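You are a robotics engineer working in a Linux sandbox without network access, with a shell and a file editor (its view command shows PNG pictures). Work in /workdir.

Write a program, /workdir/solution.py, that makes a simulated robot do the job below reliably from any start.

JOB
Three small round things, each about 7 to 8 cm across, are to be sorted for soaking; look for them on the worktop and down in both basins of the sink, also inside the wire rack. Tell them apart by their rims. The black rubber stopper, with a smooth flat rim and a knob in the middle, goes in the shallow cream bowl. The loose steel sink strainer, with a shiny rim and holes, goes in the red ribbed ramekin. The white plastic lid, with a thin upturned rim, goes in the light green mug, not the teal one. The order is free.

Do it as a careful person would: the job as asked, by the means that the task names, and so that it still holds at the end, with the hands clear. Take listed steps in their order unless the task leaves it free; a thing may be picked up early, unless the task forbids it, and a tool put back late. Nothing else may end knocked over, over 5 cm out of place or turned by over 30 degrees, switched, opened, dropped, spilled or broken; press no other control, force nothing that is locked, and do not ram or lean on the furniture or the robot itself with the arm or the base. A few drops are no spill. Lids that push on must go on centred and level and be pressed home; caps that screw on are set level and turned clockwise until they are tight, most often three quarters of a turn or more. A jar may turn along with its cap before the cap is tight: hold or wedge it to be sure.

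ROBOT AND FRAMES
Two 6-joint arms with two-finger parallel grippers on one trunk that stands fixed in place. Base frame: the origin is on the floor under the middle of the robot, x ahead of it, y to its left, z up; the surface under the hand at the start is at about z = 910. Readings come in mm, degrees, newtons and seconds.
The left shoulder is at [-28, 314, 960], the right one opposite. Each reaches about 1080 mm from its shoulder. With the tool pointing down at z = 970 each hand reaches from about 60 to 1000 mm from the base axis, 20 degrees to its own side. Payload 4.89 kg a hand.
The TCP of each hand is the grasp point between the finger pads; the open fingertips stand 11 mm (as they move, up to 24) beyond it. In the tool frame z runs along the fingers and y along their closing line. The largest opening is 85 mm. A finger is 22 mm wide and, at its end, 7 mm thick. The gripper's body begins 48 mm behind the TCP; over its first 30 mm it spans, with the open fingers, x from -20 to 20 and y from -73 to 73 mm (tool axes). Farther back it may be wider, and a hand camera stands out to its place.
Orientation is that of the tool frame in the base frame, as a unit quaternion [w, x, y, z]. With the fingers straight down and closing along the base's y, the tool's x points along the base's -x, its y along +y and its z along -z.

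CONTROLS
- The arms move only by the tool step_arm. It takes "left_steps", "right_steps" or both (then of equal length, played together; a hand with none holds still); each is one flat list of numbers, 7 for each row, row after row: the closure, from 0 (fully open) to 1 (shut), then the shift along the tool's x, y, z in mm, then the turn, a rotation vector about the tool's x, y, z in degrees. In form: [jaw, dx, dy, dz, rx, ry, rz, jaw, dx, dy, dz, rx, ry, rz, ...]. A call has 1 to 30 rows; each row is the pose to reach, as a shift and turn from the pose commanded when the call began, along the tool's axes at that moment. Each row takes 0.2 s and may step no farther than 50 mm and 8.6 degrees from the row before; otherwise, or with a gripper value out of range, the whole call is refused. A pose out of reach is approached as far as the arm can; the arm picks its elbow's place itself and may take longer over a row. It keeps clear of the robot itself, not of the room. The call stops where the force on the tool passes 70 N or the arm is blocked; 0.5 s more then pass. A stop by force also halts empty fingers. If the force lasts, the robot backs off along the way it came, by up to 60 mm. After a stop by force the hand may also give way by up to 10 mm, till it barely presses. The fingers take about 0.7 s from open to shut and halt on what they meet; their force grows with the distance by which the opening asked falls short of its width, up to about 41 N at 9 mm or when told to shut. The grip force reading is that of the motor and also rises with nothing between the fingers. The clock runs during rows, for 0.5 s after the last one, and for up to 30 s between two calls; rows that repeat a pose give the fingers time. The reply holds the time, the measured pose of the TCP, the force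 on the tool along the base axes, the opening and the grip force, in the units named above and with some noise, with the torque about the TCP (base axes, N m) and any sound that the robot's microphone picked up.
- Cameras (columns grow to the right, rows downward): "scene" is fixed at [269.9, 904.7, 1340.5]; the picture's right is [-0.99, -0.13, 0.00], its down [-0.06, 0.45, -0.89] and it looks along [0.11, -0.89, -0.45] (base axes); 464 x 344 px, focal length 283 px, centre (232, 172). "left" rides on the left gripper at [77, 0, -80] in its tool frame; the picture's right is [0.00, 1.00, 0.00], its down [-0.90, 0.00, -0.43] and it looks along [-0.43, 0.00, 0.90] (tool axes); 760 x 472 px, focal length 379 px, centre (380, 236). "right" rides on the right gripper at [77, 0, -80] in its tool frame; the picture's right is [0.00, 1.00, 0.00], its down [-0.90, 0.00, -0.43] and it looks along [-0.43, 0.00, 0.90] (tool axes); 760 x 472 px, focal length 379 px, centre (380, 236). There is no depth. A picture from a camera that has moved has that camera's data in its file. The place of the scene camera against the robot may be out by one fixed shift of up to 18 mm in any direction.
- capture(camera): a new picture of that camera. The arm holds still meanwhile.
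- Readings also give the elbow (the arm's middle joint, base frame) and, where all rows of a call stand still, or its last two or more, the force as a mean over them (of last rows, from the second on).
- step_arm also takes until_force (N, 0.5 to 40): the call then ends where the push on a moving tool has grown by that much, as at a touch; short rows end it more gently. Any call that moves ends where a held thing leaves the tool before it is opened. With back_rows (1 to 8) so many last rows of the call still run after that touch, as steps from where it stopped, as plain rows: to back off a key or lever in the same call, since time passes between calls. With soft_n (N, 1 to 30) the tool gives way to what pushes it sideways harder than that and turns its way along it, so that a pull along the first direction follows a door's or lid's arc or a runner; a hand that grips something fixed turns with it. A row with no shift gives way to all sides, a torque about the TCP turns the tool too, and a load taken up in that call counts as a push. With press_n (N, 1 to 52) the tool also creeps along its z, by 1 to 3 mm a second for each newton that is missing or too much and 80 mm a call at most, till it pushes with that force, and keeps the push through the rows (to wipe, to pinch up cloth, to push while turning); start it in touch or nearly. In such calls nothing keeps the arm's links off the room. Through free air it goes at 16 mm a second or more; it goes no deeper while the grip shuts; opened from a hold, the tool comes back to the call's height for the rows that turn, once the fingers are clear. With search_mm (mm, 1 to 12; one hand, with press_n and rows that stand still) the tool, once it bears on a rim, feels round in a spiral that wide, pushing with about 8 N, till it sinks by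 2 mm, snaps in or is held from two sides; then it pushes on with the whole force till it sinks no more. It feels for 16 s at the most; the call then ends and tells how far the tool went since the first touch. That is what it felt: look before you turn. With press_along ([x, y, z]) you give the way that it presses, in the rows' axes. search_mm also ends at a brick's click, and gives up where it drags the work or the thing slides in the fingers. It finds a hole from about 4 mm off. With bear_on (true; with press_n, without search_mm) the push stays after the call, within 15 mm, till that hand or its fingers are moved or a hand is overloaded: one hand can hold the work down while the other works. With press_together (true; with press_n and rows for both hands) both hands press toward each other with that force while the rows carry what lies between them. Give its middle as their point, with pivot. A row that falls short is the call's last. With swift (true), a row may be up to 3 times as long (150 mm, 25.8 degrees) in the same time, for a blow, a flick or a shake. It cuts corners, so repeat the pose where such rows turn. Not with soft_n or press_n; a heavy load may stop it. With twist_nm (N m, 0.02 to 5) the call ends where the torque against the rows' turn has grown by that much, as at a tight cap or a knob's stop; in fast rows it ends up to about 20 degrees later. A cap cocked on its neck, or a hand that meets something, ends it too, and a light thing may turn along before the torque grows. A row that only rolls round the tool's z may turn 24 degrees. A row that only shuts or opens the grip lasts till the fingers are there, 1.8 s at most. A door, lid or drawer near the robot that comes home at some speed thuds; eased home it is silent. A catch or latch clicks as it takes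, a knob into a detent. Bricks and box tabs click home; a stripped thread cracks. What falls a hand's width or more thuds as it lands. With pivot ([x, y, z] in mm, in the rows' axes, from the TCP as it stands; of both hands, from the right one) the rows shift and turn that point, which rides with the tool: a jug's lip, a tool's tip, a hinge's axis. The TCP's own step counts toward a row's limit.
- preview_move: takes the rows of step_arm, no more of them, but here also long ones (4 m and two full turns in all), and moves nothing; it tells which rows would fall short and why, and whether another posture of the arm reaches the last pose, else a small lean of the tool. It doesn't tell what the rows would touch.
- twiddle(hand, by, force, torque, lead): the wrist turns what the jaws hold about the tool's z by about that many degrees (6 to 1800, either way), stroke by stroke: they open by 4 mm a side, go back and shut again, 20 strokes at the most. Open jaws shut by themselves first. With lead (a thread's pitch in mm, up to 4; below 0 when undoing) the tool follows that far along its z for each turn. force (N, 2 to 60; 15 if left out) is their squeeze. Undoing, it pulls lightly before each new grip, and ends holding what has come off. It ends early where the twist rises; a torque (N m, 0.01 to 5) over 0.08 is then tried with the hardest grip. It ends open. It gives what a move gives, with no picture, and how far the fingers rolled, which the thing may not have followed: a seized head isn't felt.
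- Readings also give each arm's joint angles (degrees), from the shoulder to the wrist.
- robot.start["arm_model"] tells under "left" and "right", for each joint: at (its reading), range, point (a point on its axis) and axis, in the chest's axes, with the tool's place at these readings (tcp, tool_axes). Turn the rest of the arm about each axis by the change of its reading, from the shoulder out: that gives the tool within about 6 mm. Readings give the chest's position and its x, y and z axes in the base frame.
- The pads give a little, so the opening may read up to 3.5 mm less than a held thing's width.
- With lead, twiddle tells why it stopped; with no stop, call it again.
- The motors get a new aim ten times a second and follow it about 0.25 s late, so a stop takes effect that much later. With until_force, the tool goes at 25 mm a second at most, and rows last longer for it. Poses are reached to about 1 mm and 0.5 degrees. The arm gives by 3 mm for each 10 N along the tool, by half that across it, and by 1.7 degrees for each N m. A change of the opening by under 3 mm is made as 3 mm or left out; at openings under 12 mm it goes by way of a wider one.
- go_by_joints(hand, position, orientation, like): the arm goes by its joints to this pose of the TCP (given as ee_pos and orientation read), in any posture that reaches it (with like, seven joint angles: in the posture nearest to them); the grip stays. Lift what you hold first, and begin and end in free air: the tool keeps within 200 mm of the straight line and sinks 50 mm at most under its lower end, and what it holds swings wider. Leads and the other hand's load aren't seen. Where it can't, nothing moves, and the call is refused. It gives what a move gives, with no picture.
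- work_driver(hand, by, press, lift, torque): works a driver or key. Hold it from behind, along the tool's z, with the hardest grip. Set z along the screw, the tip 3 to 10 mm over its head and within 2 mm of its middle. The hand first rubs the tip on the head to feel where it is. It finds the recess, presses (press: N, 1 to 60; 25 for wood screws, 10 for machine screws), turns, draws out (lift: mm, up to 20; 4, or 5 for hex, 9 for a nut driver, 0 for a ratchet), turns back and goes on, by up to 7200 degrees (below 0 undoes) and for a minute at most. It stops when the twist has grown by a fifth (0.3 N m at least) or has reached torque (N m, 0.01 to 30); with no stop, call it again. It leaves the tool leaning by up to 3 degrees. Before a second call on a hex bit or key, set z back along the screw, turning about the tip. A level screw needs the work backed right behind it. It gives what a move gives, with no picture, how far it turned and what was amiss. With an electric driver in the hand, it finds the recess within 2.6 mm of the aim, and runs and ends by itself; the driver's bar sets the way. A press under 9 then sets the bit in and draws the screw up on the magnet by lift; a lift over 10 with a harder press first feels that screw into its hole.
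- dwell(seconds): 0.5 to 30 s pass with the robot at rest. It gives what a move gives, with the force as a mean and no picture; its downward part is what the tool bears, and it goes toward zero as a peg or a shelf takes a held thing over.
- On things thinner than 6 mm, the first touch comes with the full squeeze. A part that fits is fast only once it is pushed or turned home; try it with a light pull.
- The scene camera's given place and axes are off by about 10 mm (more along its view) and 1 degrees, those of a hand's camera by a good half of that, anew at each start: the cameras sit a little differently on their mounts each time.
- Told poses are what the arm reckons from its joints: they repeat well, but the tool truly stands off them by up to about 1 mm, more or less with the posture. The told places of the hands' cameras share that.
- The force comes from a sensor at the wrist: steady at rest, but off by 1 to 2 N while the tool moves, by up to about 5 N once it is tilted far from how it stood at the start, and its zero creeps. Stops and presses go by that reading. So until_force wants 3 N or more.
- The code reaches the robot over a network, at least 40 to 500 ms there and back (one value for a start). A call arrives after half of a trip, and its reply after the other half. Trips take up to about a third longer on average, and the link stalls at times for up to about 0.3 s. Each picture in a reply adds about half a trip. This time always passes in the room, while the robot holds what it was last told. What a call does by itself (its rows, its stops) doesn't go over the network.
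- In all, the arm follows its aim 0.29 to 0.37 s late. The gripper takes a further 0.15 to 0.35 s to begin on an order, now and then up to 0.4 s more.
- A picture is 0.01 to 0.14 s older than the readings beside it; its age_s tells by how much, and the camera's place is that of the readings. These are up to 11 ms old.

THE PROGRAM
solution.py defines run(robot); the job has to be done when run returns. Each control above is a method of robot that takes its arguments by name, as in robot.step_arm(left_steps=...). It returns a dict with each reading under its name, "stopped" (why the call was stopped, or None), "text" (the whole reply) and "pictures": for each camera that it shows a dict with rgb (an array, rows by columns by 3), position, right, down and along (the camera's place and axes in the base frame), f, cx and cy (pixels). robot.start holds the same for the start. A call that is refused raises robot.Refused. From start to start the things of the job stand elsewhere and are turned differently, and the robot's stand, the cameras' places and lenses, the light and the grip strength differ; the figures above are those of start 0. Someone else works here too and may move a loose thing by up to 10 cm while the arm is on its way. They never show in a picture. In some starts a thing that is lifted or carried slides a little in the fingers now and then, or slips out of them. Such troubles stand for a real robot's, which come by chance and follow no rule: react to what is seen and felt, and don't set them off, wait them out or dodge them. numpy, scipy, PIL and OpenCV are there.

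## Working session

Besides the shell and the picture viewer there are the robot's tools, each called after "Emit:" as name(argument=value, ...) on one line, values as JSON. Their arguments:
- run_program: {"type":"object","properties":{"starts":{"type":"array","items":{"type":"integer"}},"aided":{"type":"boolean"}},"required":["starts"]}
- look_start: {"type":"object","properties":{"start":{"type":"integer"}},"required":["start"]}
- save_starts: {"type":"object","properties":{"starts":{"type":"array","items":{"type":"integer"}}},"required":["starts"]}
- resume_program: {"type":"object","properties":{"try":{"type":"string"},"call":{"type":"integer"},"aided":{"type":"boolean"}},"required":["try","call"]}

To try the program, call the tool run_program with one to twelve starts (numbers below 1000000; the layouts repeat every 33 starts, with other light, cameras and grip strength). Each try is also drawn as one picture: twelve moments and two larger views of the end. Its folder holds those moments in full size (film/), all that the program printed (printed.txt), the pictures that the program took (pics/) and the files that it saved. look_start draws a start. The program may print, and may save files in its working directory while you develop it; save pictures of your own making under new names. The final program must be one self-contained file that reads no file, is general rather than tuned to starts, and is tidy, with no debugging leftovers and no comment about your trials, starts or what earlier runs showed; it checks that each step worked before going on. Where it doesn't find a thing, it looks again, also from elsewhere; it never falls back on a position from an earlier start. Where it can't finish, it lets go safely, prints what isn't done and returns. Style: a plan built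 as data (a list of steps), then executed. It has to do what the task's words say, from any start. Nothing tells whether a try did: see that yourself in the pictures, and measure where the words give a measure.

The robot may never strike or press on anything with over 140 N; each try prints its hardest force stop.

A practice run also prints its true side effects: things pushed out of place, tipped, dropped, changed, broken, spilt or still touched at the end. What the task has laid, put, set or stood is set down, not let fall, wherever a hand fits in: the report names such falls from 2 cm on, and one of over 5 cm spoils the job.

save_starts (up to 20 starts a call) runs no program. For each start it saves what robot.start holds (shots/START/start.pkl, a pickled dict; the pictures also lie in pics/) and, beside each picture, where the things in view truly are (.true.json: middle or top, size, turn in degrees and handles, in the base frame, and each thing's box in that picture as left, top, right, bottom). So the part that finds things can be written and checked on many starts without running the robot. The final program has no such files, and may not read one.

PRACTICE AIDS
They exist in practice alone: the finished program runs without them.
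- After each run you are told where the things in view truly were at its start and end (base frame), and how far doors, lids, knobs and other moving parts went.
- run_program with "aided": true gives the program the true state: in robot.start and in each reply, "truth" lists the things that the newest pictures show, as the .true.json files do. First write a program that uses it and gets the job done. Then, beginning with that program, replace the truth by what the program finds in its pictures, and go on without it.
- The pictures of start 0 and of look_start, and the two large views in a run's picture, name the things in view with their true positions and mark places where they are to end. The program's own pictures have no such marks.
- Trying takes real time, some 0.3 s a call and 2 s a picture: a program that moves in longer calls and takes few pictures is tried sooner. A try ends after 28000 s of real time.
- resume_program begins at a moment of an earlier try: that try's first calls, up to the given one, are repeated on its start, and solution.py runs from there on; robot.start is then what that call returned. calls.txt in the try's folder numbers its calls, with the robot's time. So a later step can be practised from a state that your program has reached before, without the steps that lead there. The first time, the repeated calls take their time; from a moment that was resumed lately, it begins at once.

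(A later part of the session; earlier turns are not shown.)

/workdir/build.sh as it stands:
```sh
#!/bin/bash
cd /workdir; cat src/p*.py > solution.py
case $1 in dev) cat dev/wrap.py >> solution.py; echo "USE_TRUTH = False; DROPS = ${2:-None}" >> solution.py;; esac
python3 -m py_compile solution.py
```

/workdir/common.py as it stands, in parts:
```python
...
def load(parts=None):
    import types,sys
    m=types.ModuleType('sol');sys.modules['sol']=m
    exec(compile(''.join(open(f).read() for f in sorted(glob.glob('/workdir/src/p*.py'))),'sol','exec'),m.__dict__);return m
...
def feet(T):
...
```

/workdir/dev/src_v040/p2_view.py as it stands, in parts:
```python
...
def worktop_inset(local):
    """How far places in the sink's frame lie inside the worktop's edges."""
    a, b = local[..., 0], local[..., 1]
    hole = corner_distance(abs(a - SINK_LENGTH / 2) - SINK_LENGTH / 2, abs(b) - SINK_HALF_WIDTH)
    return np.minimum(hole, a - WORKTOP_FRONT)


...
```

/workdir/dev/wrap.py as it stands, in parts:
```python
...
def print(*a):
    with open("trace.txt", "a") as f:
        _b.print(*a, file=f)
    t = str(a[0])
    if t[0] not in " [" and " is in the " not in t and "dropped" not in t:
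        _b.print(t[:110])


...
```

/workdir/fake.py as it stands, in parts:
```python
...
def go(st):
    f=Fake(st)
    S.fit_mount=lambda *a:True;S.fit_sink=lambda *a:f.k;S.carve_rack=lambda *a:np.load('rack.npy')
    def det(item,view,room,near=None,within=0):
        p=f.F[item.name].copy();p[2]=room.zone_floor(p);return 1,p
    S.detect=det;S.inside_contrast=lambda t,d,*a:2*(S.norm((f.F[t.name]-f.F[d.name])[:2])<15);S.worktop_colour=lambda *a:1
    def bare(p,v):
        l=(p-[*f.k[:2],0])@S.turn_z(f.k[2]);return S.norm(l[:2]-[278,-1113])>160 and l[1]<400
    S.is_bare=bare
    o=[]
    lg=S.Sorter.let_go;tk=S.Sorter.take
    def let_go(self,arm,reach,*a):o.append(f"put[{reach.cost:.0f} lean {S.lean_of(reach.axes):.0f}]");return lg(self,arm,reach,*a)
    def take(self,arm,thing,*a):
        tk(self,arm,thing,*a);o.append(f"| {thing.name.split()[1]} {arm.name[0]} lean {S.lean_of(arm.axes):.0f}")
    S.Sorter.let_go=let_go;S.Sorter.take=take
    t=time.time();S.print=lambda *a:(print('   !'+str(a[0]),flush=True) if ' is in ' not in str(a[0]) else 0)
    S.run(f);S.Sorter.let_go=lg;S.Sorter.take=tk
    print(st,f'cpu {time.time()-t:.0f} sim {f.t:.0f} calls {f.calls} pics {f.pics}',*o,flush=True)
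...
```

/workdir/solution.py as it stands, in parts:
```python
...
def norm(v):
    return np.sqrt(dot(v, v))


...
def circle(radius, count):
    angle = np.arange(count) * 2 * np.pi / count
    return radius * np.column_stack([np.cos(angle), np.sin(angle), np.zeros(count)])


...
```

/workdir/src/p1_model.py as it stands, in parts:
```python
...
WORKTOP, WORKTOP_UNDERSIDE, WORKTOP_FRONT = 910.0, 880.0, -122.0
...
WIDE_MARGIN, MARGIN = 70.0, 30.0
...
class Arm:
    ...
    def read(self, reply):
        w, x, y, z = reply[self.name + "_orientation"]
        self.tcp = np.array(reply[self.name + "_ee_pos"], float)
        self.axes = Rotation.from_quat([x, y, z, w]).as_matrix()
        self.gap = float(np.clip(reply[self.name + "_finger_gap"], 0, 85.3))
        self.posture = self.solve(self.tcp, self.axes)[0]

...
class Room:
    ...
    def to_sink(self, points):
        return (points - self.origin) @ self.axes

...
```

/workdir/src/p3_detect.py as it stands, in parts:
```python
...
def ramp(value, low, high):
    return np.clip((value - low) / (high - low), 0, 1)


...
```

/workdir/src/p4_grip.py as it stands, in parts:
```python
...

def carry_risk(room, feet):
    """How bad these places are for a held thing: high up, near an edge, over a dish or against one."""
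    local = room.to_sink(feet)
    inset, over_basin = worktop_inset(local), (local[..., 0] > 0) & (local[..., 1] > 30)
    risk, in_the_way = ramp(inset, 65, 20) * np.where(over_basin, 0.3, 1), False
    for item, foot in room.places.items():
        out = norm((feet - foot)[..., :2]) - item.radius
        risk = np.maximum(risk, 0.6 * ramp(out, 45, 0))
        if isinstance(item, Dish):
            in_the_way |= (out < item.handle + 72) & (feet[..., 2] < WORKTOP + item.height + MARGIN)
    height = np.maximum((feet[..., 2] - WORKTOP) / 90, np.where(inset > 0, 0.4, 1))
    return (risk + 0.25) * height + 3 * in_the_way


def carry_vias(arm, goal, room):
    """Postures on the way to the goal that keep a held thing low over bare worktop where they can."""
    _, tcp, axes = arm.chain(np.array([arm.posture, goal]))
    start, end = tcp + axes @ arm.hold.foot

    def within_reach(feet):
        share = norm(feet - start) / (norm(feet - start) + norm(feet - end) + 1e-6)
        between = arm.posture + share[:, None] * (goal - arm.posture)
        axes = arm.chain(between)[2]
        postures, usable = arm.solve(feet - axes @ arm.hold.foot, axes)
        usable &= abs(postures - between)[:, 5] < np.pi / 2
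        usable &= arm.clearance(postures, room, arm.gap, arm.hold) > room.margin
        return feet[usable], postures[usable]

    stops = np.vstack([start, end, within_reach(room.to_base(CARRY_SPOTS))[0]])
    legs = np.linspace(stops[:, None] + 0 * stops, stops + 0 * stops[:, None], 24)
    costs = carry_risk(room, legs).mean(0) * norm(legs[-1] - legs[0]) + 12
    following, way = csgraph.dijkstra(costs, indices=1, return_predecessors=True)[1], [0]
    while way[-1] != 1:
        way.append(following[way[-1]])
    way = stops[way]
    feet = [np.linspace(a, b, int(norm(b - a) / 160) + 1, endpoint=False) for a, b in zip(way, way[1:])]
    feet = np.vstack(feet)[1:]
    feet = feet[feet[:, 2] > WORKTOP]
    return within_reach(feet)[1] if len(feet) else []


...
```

```bash
cd /workdir && cat > rp2.py <<'E'
import pickle,glob,numpy as np,cv2,sys
R=sum([pickle.load(open(f,'rb')) for f in glob.glob('routes*.pkl')],[])
sc=.24;px=lambda p:(int((480-p[1])*sc),int((480-p[0])*sc));T=[];stat={}
for st in sorted({r[0] for r in R}):
    im=np.full((150,350,3),235,np.uint8);cv2.rectangle(im,px((460,390)),px((0,-390)),(170,170,170),-1);cv2.line(im,px((0,0)),px((460,0)),(90,90,90));cv2.line(im,px((-122,450)),px((-122,-1200)),(0,0,0))
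    rs=[r for r in R if r[0]==st]
    for p,rad in rs[0][3]:cv2.circle(im,px(p),int(rad*sc),(0,0,0))
    for r in rs:
        P=r[2];L=np.linalg.norm(np.diff(P,axis=0),axis=1);h=P[1:,2]-910;on=(P[1:,0]<0)|(abs(P[1:,1])>390)
        stat.setdefault(r[1],[]).append([L.sum(),(L*on*h).sum(),(L*on).sum(),(L*(h>100)).sum(),(L*~on*(P[1:,1]<30)).sum(),P[:,2].max()-910])
        for a,b in zip(P,P[1:]):
            z=b[2]-910;cv2.line(im,px(a),px(b),(120,0,120) if z<0 else (0,150,0) if z<70 else (220,120,0) if z<105 else (0,0,230),1,cv2.LINE_AA)
    cv2.putText(im,str(st),(2,12),0,.45,(200,0,200));T.append(im)
n=len(T)
for k,v in stat.items():
    v=np.array(v);s=v.sum(0);print(k,'len',int(s[0]/n),'mean h on top',int(s[1]/s[2]),'len>100',int(s[3]/n),'over rack',int(s[4]/n),'max h',int(v[:,5].max()))
T+=[T[0]*0]*(-len(T)%5);cv2.imwrite('v/a.png',np.vstack([np.hstack(T[i:i+5]) for i in range(0,len(T),5)]))
E
cat common.py | head -30; rm -f routes*.pkl; cp solution.py /tmp/new.py; cat dev/src_v040/p*.py > solution.py; (python3 fake.py $(seq 0 16) > /tmp/f0.txt & python3 fake.py $(seq 17 32) > /tmp/f1.txt; wait); cp /tmp/new.py solution.py; cat /tmp/f0.txt /tmp/f1.txt | cut -c1-200; python3 rp2.py; cp v/a.png v/b.png
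```

```text
import json,pickle,glob,numpy as np
def load(parts=None):
    import types,sys
    m=types.ModuleType('sol');sys.modules['sol']=m
    exec(compile(''.join(open(f).read() for f in sorted(glob.glob('/workdir/src/p*.py'))),'sol','exec'),m.__dict__);return m
def truth(s):
    s%=33;T={}
    for c in ('scene','left','right'):
        for t in json.load(open(f'/workdir/shots/{s}/pics/000_{c}.true.json'))['things']:T[t['name']]=t
    a=np.radians(T["sink strainer"]["yaw"]+90);R=np.array([[np.cos(a),-np.sin(a)],[np.sin(a),np.cos(a)]])
    o=np.array(T['sink strainer']['centre'][:2])-R@[265,-290];return T,np.array([*o,a])
def feet(T):
    F={}
    for n,k in(('sink stopper',)*2,('sink strainer',)*2,('plastic lid',)*2,('cream bowl',)*2,('red ramekin','ramekin'),('light green mug','green mug')):
        if k not in T:continue
        t=T[k];p=np.array(t['centre'][:2]+[t['foot_top_z'][0]])
        if k=='green mug':a=np.radians(t['yaw']);p[:2]-=18.5*np.array([np.cos(a),np.sin(a)])
        F[n]=p
    return FTraceback (most recent call last):
  File "/workdir/fake.py", line 56, in <module>
    CUR=int(st);go(CUR)
                ~~^^^^^
  File "/workdir/fake.py", line 46, in go
    S.run(f);S.Sorter.let_go=lg;S.Sorter.take=tk
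    ~~~~~^^^
  File "sol", line 1647, in run
  File "sol", line 1575, in sort
  File "sol", line 1590, in persist
  File "sol", line 1623, in advance
  File "/workdir/fake.py", line 43, in take
    tk(self,arm,thing,*a);o.append(f"| {thing.name.split()[1]} {arm.name[0]} lean {S.lean_of(arm.axes):.0f}")
    ~~^^^^^^^^^^^^^^^^^^^
  File "sol", line 1480, in take
  File "sol", line 1420, in look_again
  File "sol", line 932, in is_turned_over
  File "sol", line 932, in <genexpr>
  File "/workdir/fake.py", line 34, in det
    p=f.F[item.name].copy();p[2]=room.zone_floor(p);return 1,p
      ~~~^^^^^^^^^^^
KeyError: 'upturned sink stopper'
Traceback (most recent call last):
  File "/workdir/fake.py", line 56, in <module>
    CUR=int(st);go(CUR)
                ~~^^^^^
  File "/workdir/fake.py", line 46, in go
    S.run(f);S.Sorter.let_go=lg;S.Sorter.take=tk
    ~~~~~^^^
  File "sol", line 1647, in run
  File "sol", line 1575, in sort
  File "sol", line 1590, in persist
  File "sol", line 1623, in advance
  File "/workdir/fake.py", line 43, in take
    tk(self,arm,thing,*a);o.append(f"| {thing.name.split()[1]} {arm.name[0]} lean {S.lean_of(arm.axes):.0f}")
    ~~^^^^^^^^^^^^^^^^^^^
  File "sol", line 1480, in take
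  File "sol", line 1420, in look_again
  File "sol", line 932, in is_turned_over
  File "sol", line 932, in <genexpr>
  File "/workdir/fake.py", line 34, in det
    p=f.F[item.name].copy();p[2]=room.zone_floor(p);return 1,p
      ~~~^^^^^^^^^^^
KeyError: 'upturned sink stopper'
Traceback (most recent call last):
  File "/workdir/rp2.py", line 17, in <module>
    T+=[T[0]*0]*(-len(T)%5);cv2.imwrite('v/a.png',np.vstack([np.hstack(T[i:i+5]) for i in range(0,len(T),5)]))
        ~^^^
IndexError: list index out of range
```

```bash
cd /workdir && sed -i "s#glob.glob('/workdir/src/p\*.py')#glob.glob(__import__('os').environ.get('SRC','/workdir/src')+'/p*.py')#" common.py && sed -i "s/    S.detect=det;/    S.is_turned_over=lambda *a:False;S.spot_handle=lambda *a:None;S.detect=det;/" fake.py && export OMP_NUM_THREADS=1 OPENBLAS_NUM_THREADS=1 && rm -f routes*.pkl; (SRC=/workdir/dev/src_v040 timeout 560 python3 fake.py $(seq 0 16) > /tmp/f0.txt & SRC=/workdir/dev/src_v040 timeout 560 python3 fake.py $(seq 17 32) > /tmp/f1.txt; wait); cat /tmp/f0.txt /tmp/f1.txt | cut -c1-200; python3 rp2.py; cp v/a.png v/b.png
```

```text
0 cpu 37 sim 264 calls 73 pics 27 | lid r lean 0 put[1 lean 0] | stopper r lean 0 put[1 lean 0] | strainer l lean 5 put[11 lean 5] | strainer r lean 0 put[0 lean 0]
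1 cpu 14 sim 255 calls 66 pics 26 | lid r lean 0 put[1 lean 0] | stopper l lean 0 put[1 lean 0] | strainer l lean 0 put[4 lean 0]
2 cpu 28 sim 270 calls 72 pics 27 | lid r lean 0 put[0 lean 0] | stopper r lean 20 put[25 lean 20] | strainer l lean 5 put[14 lean 5] | strainer r lean 0 put[0 lean 0]
3 cpu 35 sim 278 calls 74 pics 27 | lid r lean 0 put[0 lean 0] | stopper r lean 0 put[0 lean 0] | strainer l lean 11 put[32 lean 16] | strainer r lean 0 put[11 lean 0]
4 cpu 39 sim 317 calls 84 pics 28 | lid r lean 0 put[0 lean 0] | stopper l lean 20 put[23 lean 20] | stopper r lean 0 put[0 lean 0] | strainer l lean 21 put[28 lean 21] | strainer r lean 0 put[0 lean 
5 cpu 33 sim 312 calls 83 pics 28 | lid r lean 0 put[0 lean 0] | stopper l lean 5 put[7 lean 5] | stopper r lean 0 put[0 lean 0] | strainer l lean 0 put[4 lean 0] | strainer r lean 0 put[0 lean 0]
6 cpu 29 sim 325 calls 85 pics 28 | lid r lean 0 put[13 lean 5] | stopper l lean 15 put[18 lean 15] | stopper r lean 0 put[0 lean 0] | strainer l lean 14 put[32 lean 18] | strainer r lean 0 put[0 lean
7 cpu 39 sim 285 calls 74 pics 27 | lid r lean 0 put[1 lean 0] | stopper l lean 20 put[45 lean 30] | strainer l lean 0 put[4 lean 0] | strainer r lean 0 put[0 lean 0]
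8 cpu 14 sim 298 calls 77 pics 27 | lid r lean 0 put[0 lean 0] | stopper l lean 10 put[11 lean 10] | stopper r lean 0 put[0 lean 0] | strainer l lean 5 put[15 lean 7]
9 cpu 9 sim 271 calls 69 pics 26 | lid l lean 0 put[0 lean 0] | stopper l lean 5 put[18 lean 10] | strainer l lean 0 put[5 lean 0]
10 cpu 38 sim 291 calls 75 pics 27 | lid r lean 0 put[0 lean 0] | stopper l lean 10 put[23 lean 15] | strainer l lean 0 put[4 lean 0] | strainer r lean 0 put[0 lean 0]
11 cpu 33 sim 315 calls 85 pics 28 | lid r lean 0 put[0 lean 0] | stopper l lean 5 put[7 lean 5] | stopper r lean 0 put[0 lean 0] | strainer l lean 0 put[17 lean 5] | strainer r lean 0 put[0 lean 0]
12 cpu 29 sim 273 calls 74 pics 27 | lid r lean 0 put[0 lean 0] | stopper l lean 15 put[20 lean 15] | strainer l lean 0 put[4 lean 0] | strainer r lean 0 put[0 lean 0]
13 cpu 48 sim 309 calls 80 pics 27 | lid l lean 5 put[80 lean 35] | stopper l lean 0 put[0 lean 0] | strainer l lean 0 put[5 lean 0] | strainer r lean 35 put[49 lean 40]
14 cpu 26 sim 309 calls 78 pics 27 | lid r lean 0 put[50 lean 20] | stopper l lean 25 put[50 lean 35] | strainer l lean 21 put[28 lean 21] | strainer r lean 0 put[0 lean 0]
15 cpu 40 sim 317 calls 82 pics 28 | lid r lean 0 put[13 lean 5] | stopper l lean 5 put[12 lean 5] | stopper r lean 0 put[0 lean 0] | strainer l lean 0 put[17 lean 5] | strainer r lean 0 put[0 lean 0]
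16 cpu 21 sim 239 calls 64 pics 26 | lid l lean 0 put[50 lean 20] | stopper l lean 0 put[0 lean 0] | strainer l lean 0 put[4 lean 0]
17 cpu 15 sim 280 calls 70 pics 26 | lid r lean 0 put[38 lean 15] | stopper l lean 20 put[22 lean 20] | strainer l lean 0 put[5 lean 0]
18 cpu 15 sim 255 calls 66 pics 26 | lid r lean 0 put[0 lean 0] | stopper l lean 5 put[7 lean 5] | strainer l lean 5 put[5 lean 5]
19 cpu 35 sim 325 calls 85 pics 28 | lid r lean 0 put[13 lean 5] | stopper l lean 15 put[41 lean 25] | stopper r lean 0 put[0 lean 0] | strainer l lean 11 put[14 lean 11] | strainer r lean 0 put[0 lea
20 cpu 20 sim 271 calls 69 pics 26 | lid r lean 0 put[0 lean 0] | stopper l lean 10 put[24 lean 15] | strainer l lean 0 put[5 lean 0]
21 cpu 34 sim 288 calls 75 pics 27 | lid r lean 0 put[0 lean 0] | stopper l lean 15 put[15 lean 15] | strainer l lean 5 put[29 lean 11] | strainer r lean 0 put[0 lean 0]
22 cpu 31 sim 317 calls 83 pics 28 | lid r lean 0 put[0 lean 0] | stopper l lean 0 put[26 lean 10] | stopper r lean 0 put[0 lean 0] | strainer l lean 5 put[25 lean 7] | strainer r lean 0 put[0 lean 0]
23 cpu 41 sim 260 calls 73 pics 27 | lid r lean 0 put[0 lean 0] | stopper r lean 5 put[9 lean 5] | strainer l lean 0 put[4 lean 0] | strainer r lean 0 put[11 lean 0]
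24 cpu 30 sim 283 calls 74 pics 27 | lid r lean 0 put[0 lean 0] | stopper l lean 10 put[10 lean 10] | strainer l lean 0 put[5 lean 0] | strainer r lean 0 put[0 lean 0]
25 cpu 37 sim 264 calls 73 pics 27 | lid r lean 0 put[0 lean 0] | stopper r lean 0 put[4 lean 0] | strainer l lean 0 put[4 lean 0] | strainer r lean 0 put[13 lean 5]
26 cpu 29 sim 279 calls 75 pics 27 | lid r lean 0 put[0 lean 0] | stopper l lean 15 put[17 lean 15] | strainer l lean 0 put[4 lean 0] | strainer r lean 0 put[8 lean 0]
27 cpu 35 sim 268 calls 73 pics 27 | lid r lean 0 put[0 lean 0] | stopper r lean 0 put[0 lean 0] | strainer l lean 11 put[29 lean 16] | strainer r lean 0 put[0 lean 0]
28 cpu 16 sim 303 calls 79 pics 27 | lid r lean 0 put[2 lean 0] | stopper l lean 10 put[36 lean 20] | stopper r lean 0 put[0 lean 0] | strainer l lean 5 put[5 lean 5]
29 cpu 32 sim 272 calls 73 pics 27 | lid r lean 0 put[0 lean 0] | stopper l lean 15 put[17 lean 15] | strainer l lean 0 put[4 lean 0] | strainer r lean 5 put[18 lean 10]
30 cpu 43 sim 278 calls 76 pics 27 | lid r lean 0 put[0 lean 0] | stopper l lean 5 put[9 lean 5] | strainer l lean 0 put[5 lean 0] | strainer r lean 0 put[0 lean 0]
31 cpu 28 sim 315 calls 83 pics 28 | lid r lean 0 put[0 lean 0] | stopper l lean 10 put[17 lean 10] | stopper r lean 0 put[0 lean 0] | strainer l lean 11 put[13 lean 11] | strainer r lean 0 put[0 lean
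32 cpu 41 sim 278 calls 74 pics 27 | lid r lean 0 put[0 lean 0] | stopper l lean 20 put[45 lean 30] | strainer l lean 0 put[4 lean 0] | strainer r lean 0 put[0 lean 0]
plastic lid len 547 mean h on top 125 len>100 360 over rack 0 max h 196
sink stopper len 1280 mean h on top 72 len>100 60 over rack 47 max h 151
sink strainer len 847 mean h on top 90 len>100 216 over rack 238 max h 133
```

```bash
cd /workdir && python3 - <<'E'
p4='src/p4_grip.py'
s=open(p4).read()
i,j=s.index("def carry_risk"),s.index("def carry_vias")
s=s[:i]+'''def carry_risk(room, feet):
    """How bad these places are for a held thing: high up, near an edge, over a dish, or too tight."""
    local, height = room.to_sink(feet), feet[..., 2] - WORKTOP
    inset, over_basin = worktop_inset(local), (local[..., 0] > 0) & (local[..., 1] > 30)
    risk, tight = ramp(inset, 65, 20) * np.where(over_basin, 0.3, 1), (inset > -30) & (height < MARGIN)
    for item, foot in room.places.items():
        out = norm((feet - foot)[..., :2]) - item.radius
        risk = np.maximum(risk, 0.6 * ramp(out, 45, 0))
        if isinstance(item, Dish):
            tight |= (out < item.handle + 42 + MARGIN) & (height < item.height + MARGIN)
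    return (risk + 0.25) * np.maximum(height / 90, np.where(inset > 0, 0.4, 1)) + 3 * tight


'''+s[j:]
open(p4,'w').write(s)
E
./build.sh; export OMP_NUM_THREADS=1 OPENBLAS_NUM_THREADS=1; mkdir -p oldroutes; mv routes*.pkl oldroutes/; (timeout 570 python3 fake.py $(seq 0 15) > /tmp/g0.txt & timeout 570 python3 fake.py $(seq 16 31) > /tmp/g1.txt; wait); cat /tmp/g0.txt /tmp/g1.txt | cut -c1-200; python3 rp2.py
```

```text
0 cpu 38 sim 257 calls 72 pics 27 | lid r lean 0 put[1 lean 0] | stopper r lean 0 put[1 lean 0] | strainer l lean 5 put[11 lean 5] | strainer r lean 0 put[0 lean 0]
1 cpu 14 sim 252 calls 66 pics 26 | lid r lean 0 put[1 lean 0] | stopper l lean 0 put[1 lean 0] | strainer l lean 0 put[4 lean 0]
2 cpu 36 sim 267 calls 72 pics 27 | lid r lean 0 put[0 lean 0] | stopper r lean 20 put[25 lean 20] | strainer l lean 5 put[14 lean 5] | strainer r lean 0 put[0 lean 0]
3 cpu 32 sim 275 calls 74 pics 27 | lid r lean 0 put[0 lean 0] | stopper r lean 0 put[0 lean 0] | strainer l lean 11 put[32 lean 16] | strainer r lean 0 put[11 lean 0]
4 cpu 30 sim 312 calls 84 pics 28 | lid r lean 0 put[0 lean 0] | stopper l lean 20 put[23 lean 20] | stopper r lean 0 put[0 lean 0] | strainer l lean 21 put[28 lean 21] | strainer r lean 0 put[0 lean 
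5 cpu 34 sim 310 calls 83 pics 28 | lid r lean 0 put[0 lean 0] | stopper l lean 5 put[7 lean 5] | stopper r lean 0 put[0 lean 0] | strainer l lean 0 put[4 lean 0] | strainer r lean 0 put[0 lean 0]
6 cpu 34 sim 319 calls 84 pics 28 | lid r lean 0 put[0 lean 0] | stopper l lean 15 put[18 lean 15] | stopper r lean 0 put[0 lean 0] | strainer l lean 14 put[32 lean 18] | strainer r lean 0 put[0 lean 
7 cpu 37 sim 283 calls 74 pics 27 | lid r lean 0 put[0 lean 0] | stopper l lean 20 put[45 lean 30] | strainer l lean 0 put[4 lean 0] | strainer r lean 0 put[0 lean 0]
8 cpu 13 sim 294 calls 77 pics 27 | lid r lean 0 put[0 lean 0] | stopper l lean 10 put[11 lean 10] | stopper r lean 0 put[0 lean 0] | strainer l lean 5 put[15 lean 7]
9 cpu 16 sim 271 calls 70 pics 26 | lid l lean 0 put[0 lean 0] | stopper l lean 5 put[18 lean 10] | strainer l lean 0 put[5 lean 0]
10 cpu 38 sim 284 calls 74 pics 27 | lid r lean 0 put[0 lean 0] | stopper l lean 10 put[23 lean 15] | strainer l lean 0 put[4 lean 0] | strainer r lean 0 put[0 lean 0]
11 cpu 27 sim 312 calls 85 pics 28 | lid r lean 0 put[0 lean 0] | stopper l lean 5 put[7 lean 5] | stopper r lean 0 put[0 lean 0] | strainer l lean 0 put[17 lean 5] | strainer r lean 0 put[0 lean 0]
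12 cpu 26 sim 270 calls 74 pics 27 | lid r lean 0 put[0 lean 0] | stopper l lean 15 put[20 lean 15] | strainer l lean 0 put[4 lean 0] | strainer r lean 0 put[0 lean 0]
13 cpu 50 sim 305 calls 80 pics 27 | lid l lean 5 put[80 lean 35] | stopper l lean 0 put[0 lean 0] | strainer l lean 0 put[5 lean 0] | strainer r lean 35 put[49 lean 40]
14 cpu 29 sim 307 calls 78 pics 27 | lid r lean 0 put[38 lean 15] | stopper l lean 25 put[50 lean 35] | strainer l lean 21 put[28 lean 21] | strainer r lean 0 put[0 lean 0]
15 cpu 48 sim 312 calls 82 pics 28 | lid r lean 0 put[0 lean 0] | stopper l lean 5 put[12 lean 5] | stopper r lean 0 put[0 lean 0] | strainer l lean 0 put[17 lean 5] | strainer r lean 0 put[0 lean 0]
16 cpu 22 sim 236 calls 65 pics 26 | lid l lean 0 put[50 lean 20] | stopper l lean 0 put[0 lean 0] | strainer l lean 0 put[4 lean 0]
17 cpu 17 sim 277 calls 69 pics 26 | lid r lean 0 put[25 lean 10] | stopper l lean 20 put[22 lean 20] | strainer l lean 0 put[5 lean 0]
18 cpu 12 sim 257 calls 67 pics 26 | lid r lean 0 put[0 lean 0] | stopper l lean 5 put[7 lean 5] | strainer l lean 5 put[5 lean 5]
19 cpu 37 sim 322 calls 85 pics 28 | lid r lean 0 put[0 lean 0] | stopper l lean 15 put[41 lean 25] | stopper r lean 0 put[0 lean 0] | strainer l lean 11 put[14 lean 11] | strainer r lean 0 put[0 lean
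20 cpu 20 sim 270 calls 69 pics 26 | lid r lean 0 put[0 lean 0] | stopper l lean 10 put[24 lean 15] | strainer l lean 0 put[5 lean 0]
21 cpu 27 sim 285 calls 75 pics 27 | lid r lean 0 put[0 lean 0] | stopper l lean 15 put[15 lean 15] | strainer l lean 5 put[29 lean 11] | strainer r lean 0 put[0 lean 0]
22 cpu 28 sim 313 calls 83 pics 28 | lid r lean 0 put[0 lean 0] | stopper l lean 0 put[26 lean 10] | stopper r lean 0 put[0 lean 0] | strainer l lean 5 put[25 lean 7] | strainer r lean 0 put[0 lean 0]
23 cpu 38 sim 257 calls 73 pics 27 | lid r lean 0 put[0 lean 0] | stopper r lean 5 put[9 lean 5] | strainer l lean 0 put[4 lean 0] | strainer r lean 0 put[11 lean 0]
24 cpu 36 sim 280 calls 74 pics 27 | lid r lean 0 put[0 lean 0] | stopper l lean 10 put[10 lean 10] | strainer l lean 0 put[5 lean 0] | strainer r lean 0 put[0 lean 0]
25 cpu 30 sim 261 calls 73 pics 27 | lid r lean 0 put[0 lean 0] | stopper r lean 0 put[4 lean 0] | strainer l lean 0 put[4 lean 0] | strainer r lean 0 put[13 lean 5]
26 cpu 35 sim 275 calls 75 pics 27 | lid r lean 0 put[0 lean 0] | stopper l lean 15 put[17 lean 15] | strainer l lean 0 put[4 lean 0] | strainer r lean 0 put[8 lean 0]
27 cpu 39 sim 265 calls 73 pics 27 | lid r lean 0 put[0 lean 0] | stopper r lean 0 put[0 lean 0] | strainer l lean 11 put[29 lean 16] | strainer r lean 0 put[0 lean 0]
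28 cpu 13 sim 300 calls 79 pics 27 | lid r lean 0 put[2 lean 0] | stopper l lean 10 put[36 lean 20] | stopper r lean 0 put[0 lean 0] | strainer l lean 5 put[5 lean 5]
29 cpu 39 sim 264 calls 73 pics 27 | lid r lean 0 put[0 lean 0] | stopper l lean 15 put[17 lean 15] | strainer l lean 0 put[4 lean 0] | strainer r lean 5 put[18 lean 10]
30 cpu 38 sim 275 calls 76 pics 27 | lid r lean 0 put[0 lean 0] | stopper l lean 5 put[9 lean 5] | strainer l lean 0 put[5 lean 0] | strainer r lean 0 put[0 lean 0]
31 cpu 36 sim 313 calls 83 pics 28 | lid r lean 0 put[0 lean 0] | stopper l lean 10 put[17 lean 10] | stopper r lean 0 put[0 lean 0] | strainer l lean 11 put[13 lean 11] | strainer r lean 0 put[0 lean
plastic lid len 476 mean h on top 97 len>100 237 over rack 0 max h 151
sink stopper len 1291 mean h on top 70 len>100 35 over rack 68 max h 125
sink strainer len 909 mean h on top 83 len>100 205 over rack 265 max h 136
```

View /workdir/v/a.png

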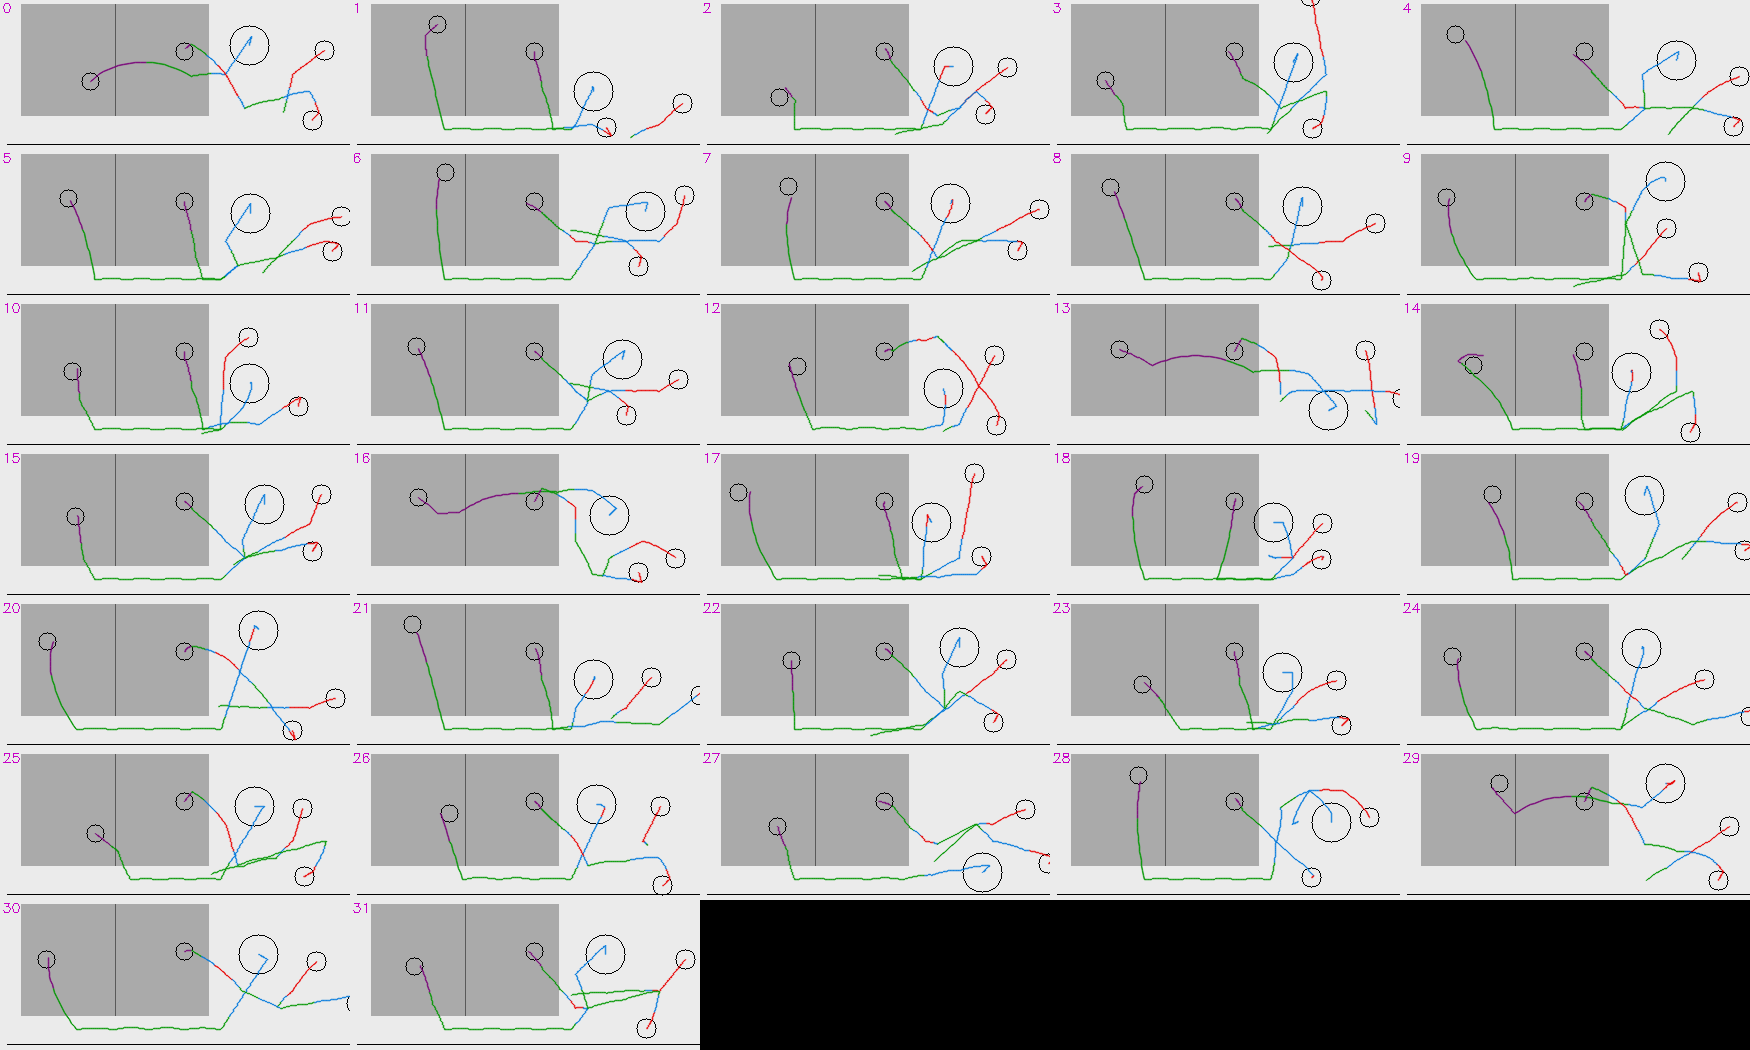

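View /workdir/v/b.png

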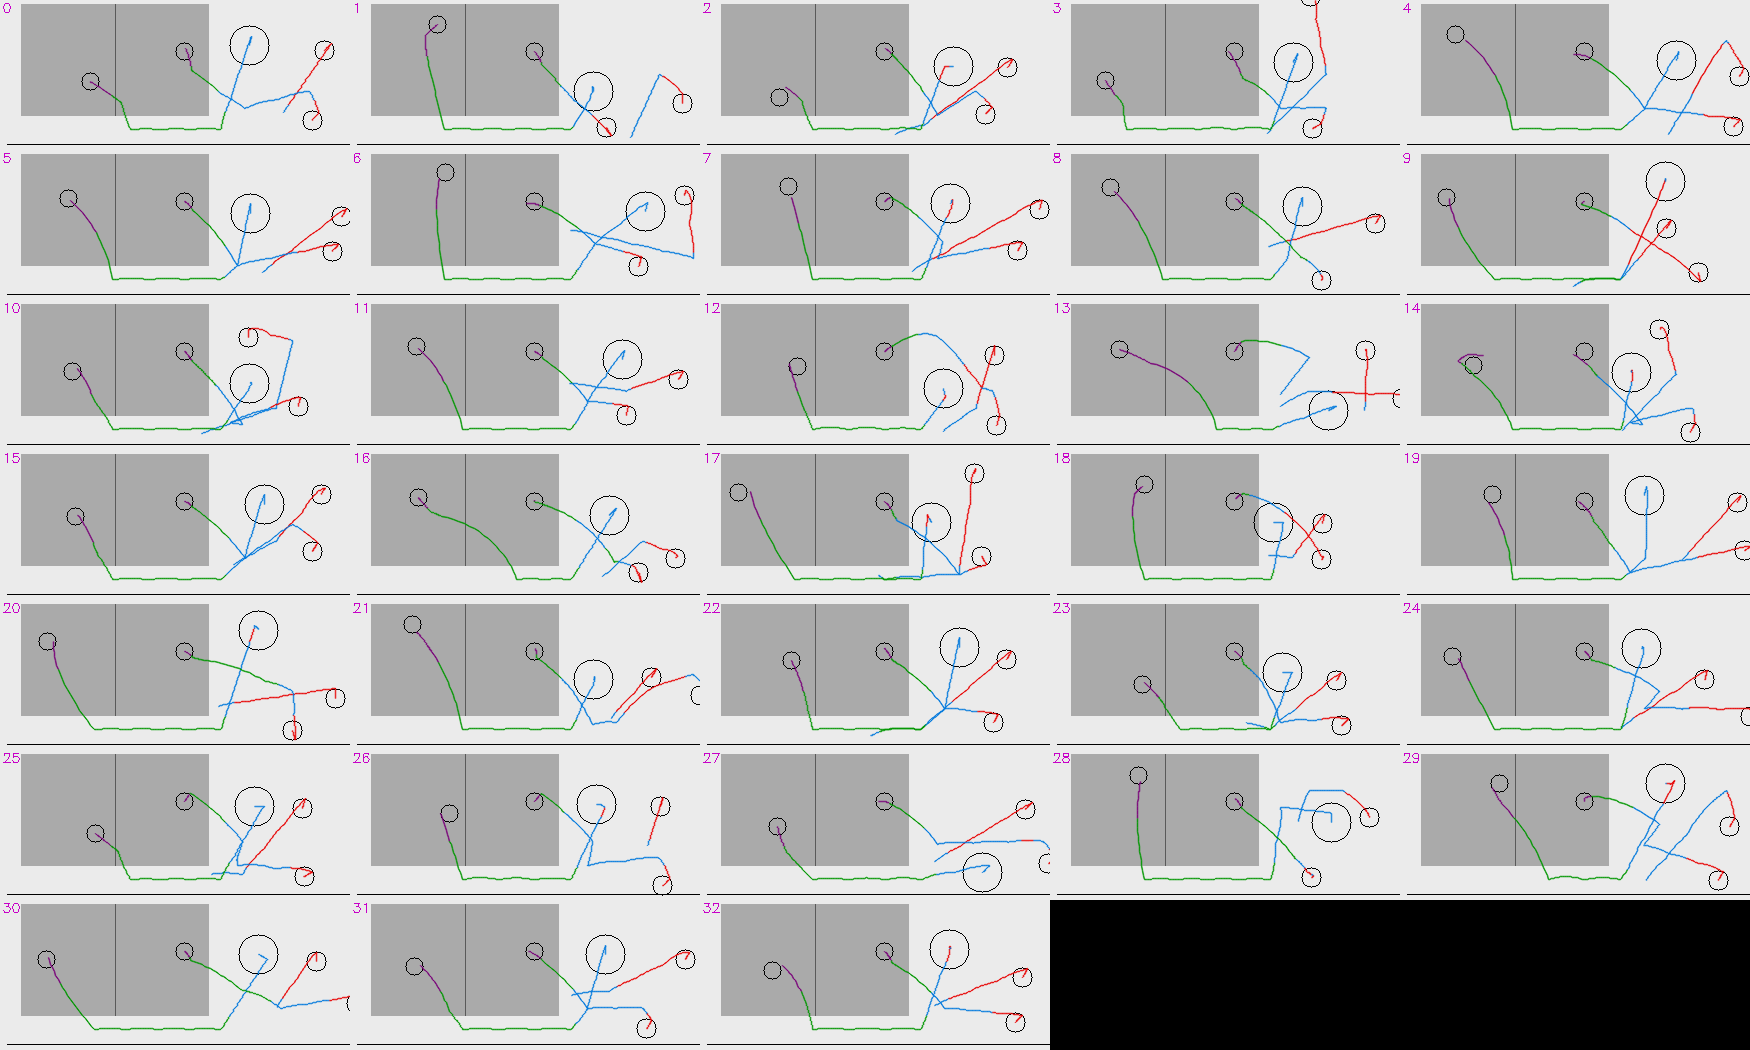

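```bash
cd /workdir && python3 - <<'E'
p4='src/p4_grip.py'
s=open(p4).read()
i,j=s.index("def carry_risk"),s.index("def carry_vias")
s=s[:i]+'''def carry_risk(room, feet):
    """How bad these places are for a held thing: high up, near an edge, over a dish or against one."""
    local, height = room.to_sink(feet), feet[..., 2] - WORKTOP
    inset, over_basin = worktop_inset(local), (local[..., 0] > 0) & (local[..., 1] > 30)
    risk, tight = ramp(inset, 65, 20) * np.where(over_basin, 0.3, 1), False
    for item, foot in room.places.items():
        out = norm((feet - foot)[..., :2]) - item.radius
        risk = np.maximum(risk, 0.6 * ramp(out, 45, 0))
        if isinstance(item, Dish):
            tight |= (out < item.handle + 42 + MARGIN) & (height < item.height + MARGIN) & (inset > 0)
    fall = np.where((inset > 0) & (height > MARGIN), height, np.maximum(height, 90))
    return (risk + 0.2) * fall / 90 + 2 * tight


'''+s[j:]
open(p4,'w').write(s)
E
./build.sh; export OMP_NUM_THREADS=1 OPENBLAS_NUM_THREADS=1; rm routes*.pkl; (timeout 570 python3 fake.py $(seq 0 15) > /tmp/g0.txt & timeout 570 python3 fake.py $(seq 16 31) > /tmp/g1.txt; wait); cat /tmp/g0.txt /tmp/g1.txt | grep '!'; python3 rp2.py
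```

```text
plastic lid len 474 mean h on top 99 len>100 245 over rack 0 max h 151
sink stopper len 1324 mean h on top 70 len>100 34 over rack 46 max h 125
sink strainer len 882 mean h on top 74 len>100 121 over rack 252 max h 136
```

View /workdir/v/a.png

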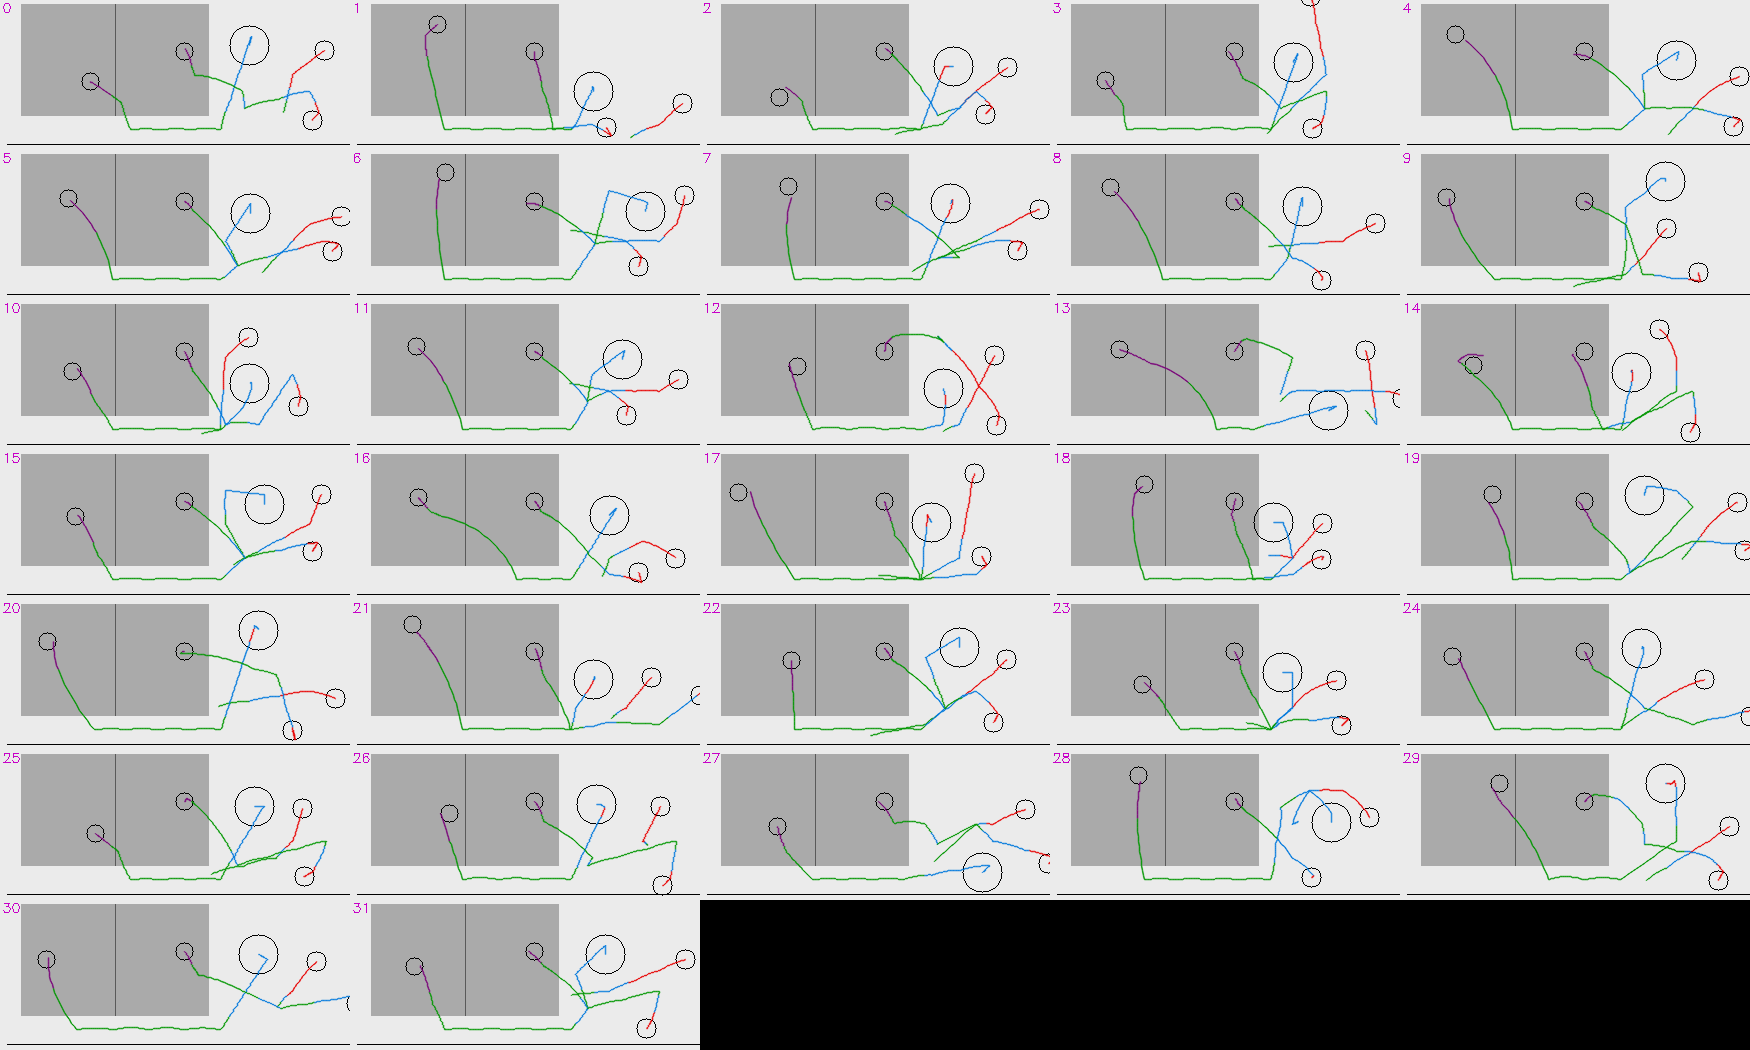

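```bash
cd /workdir && ./build.sh dev
```

```text
(no output)
```

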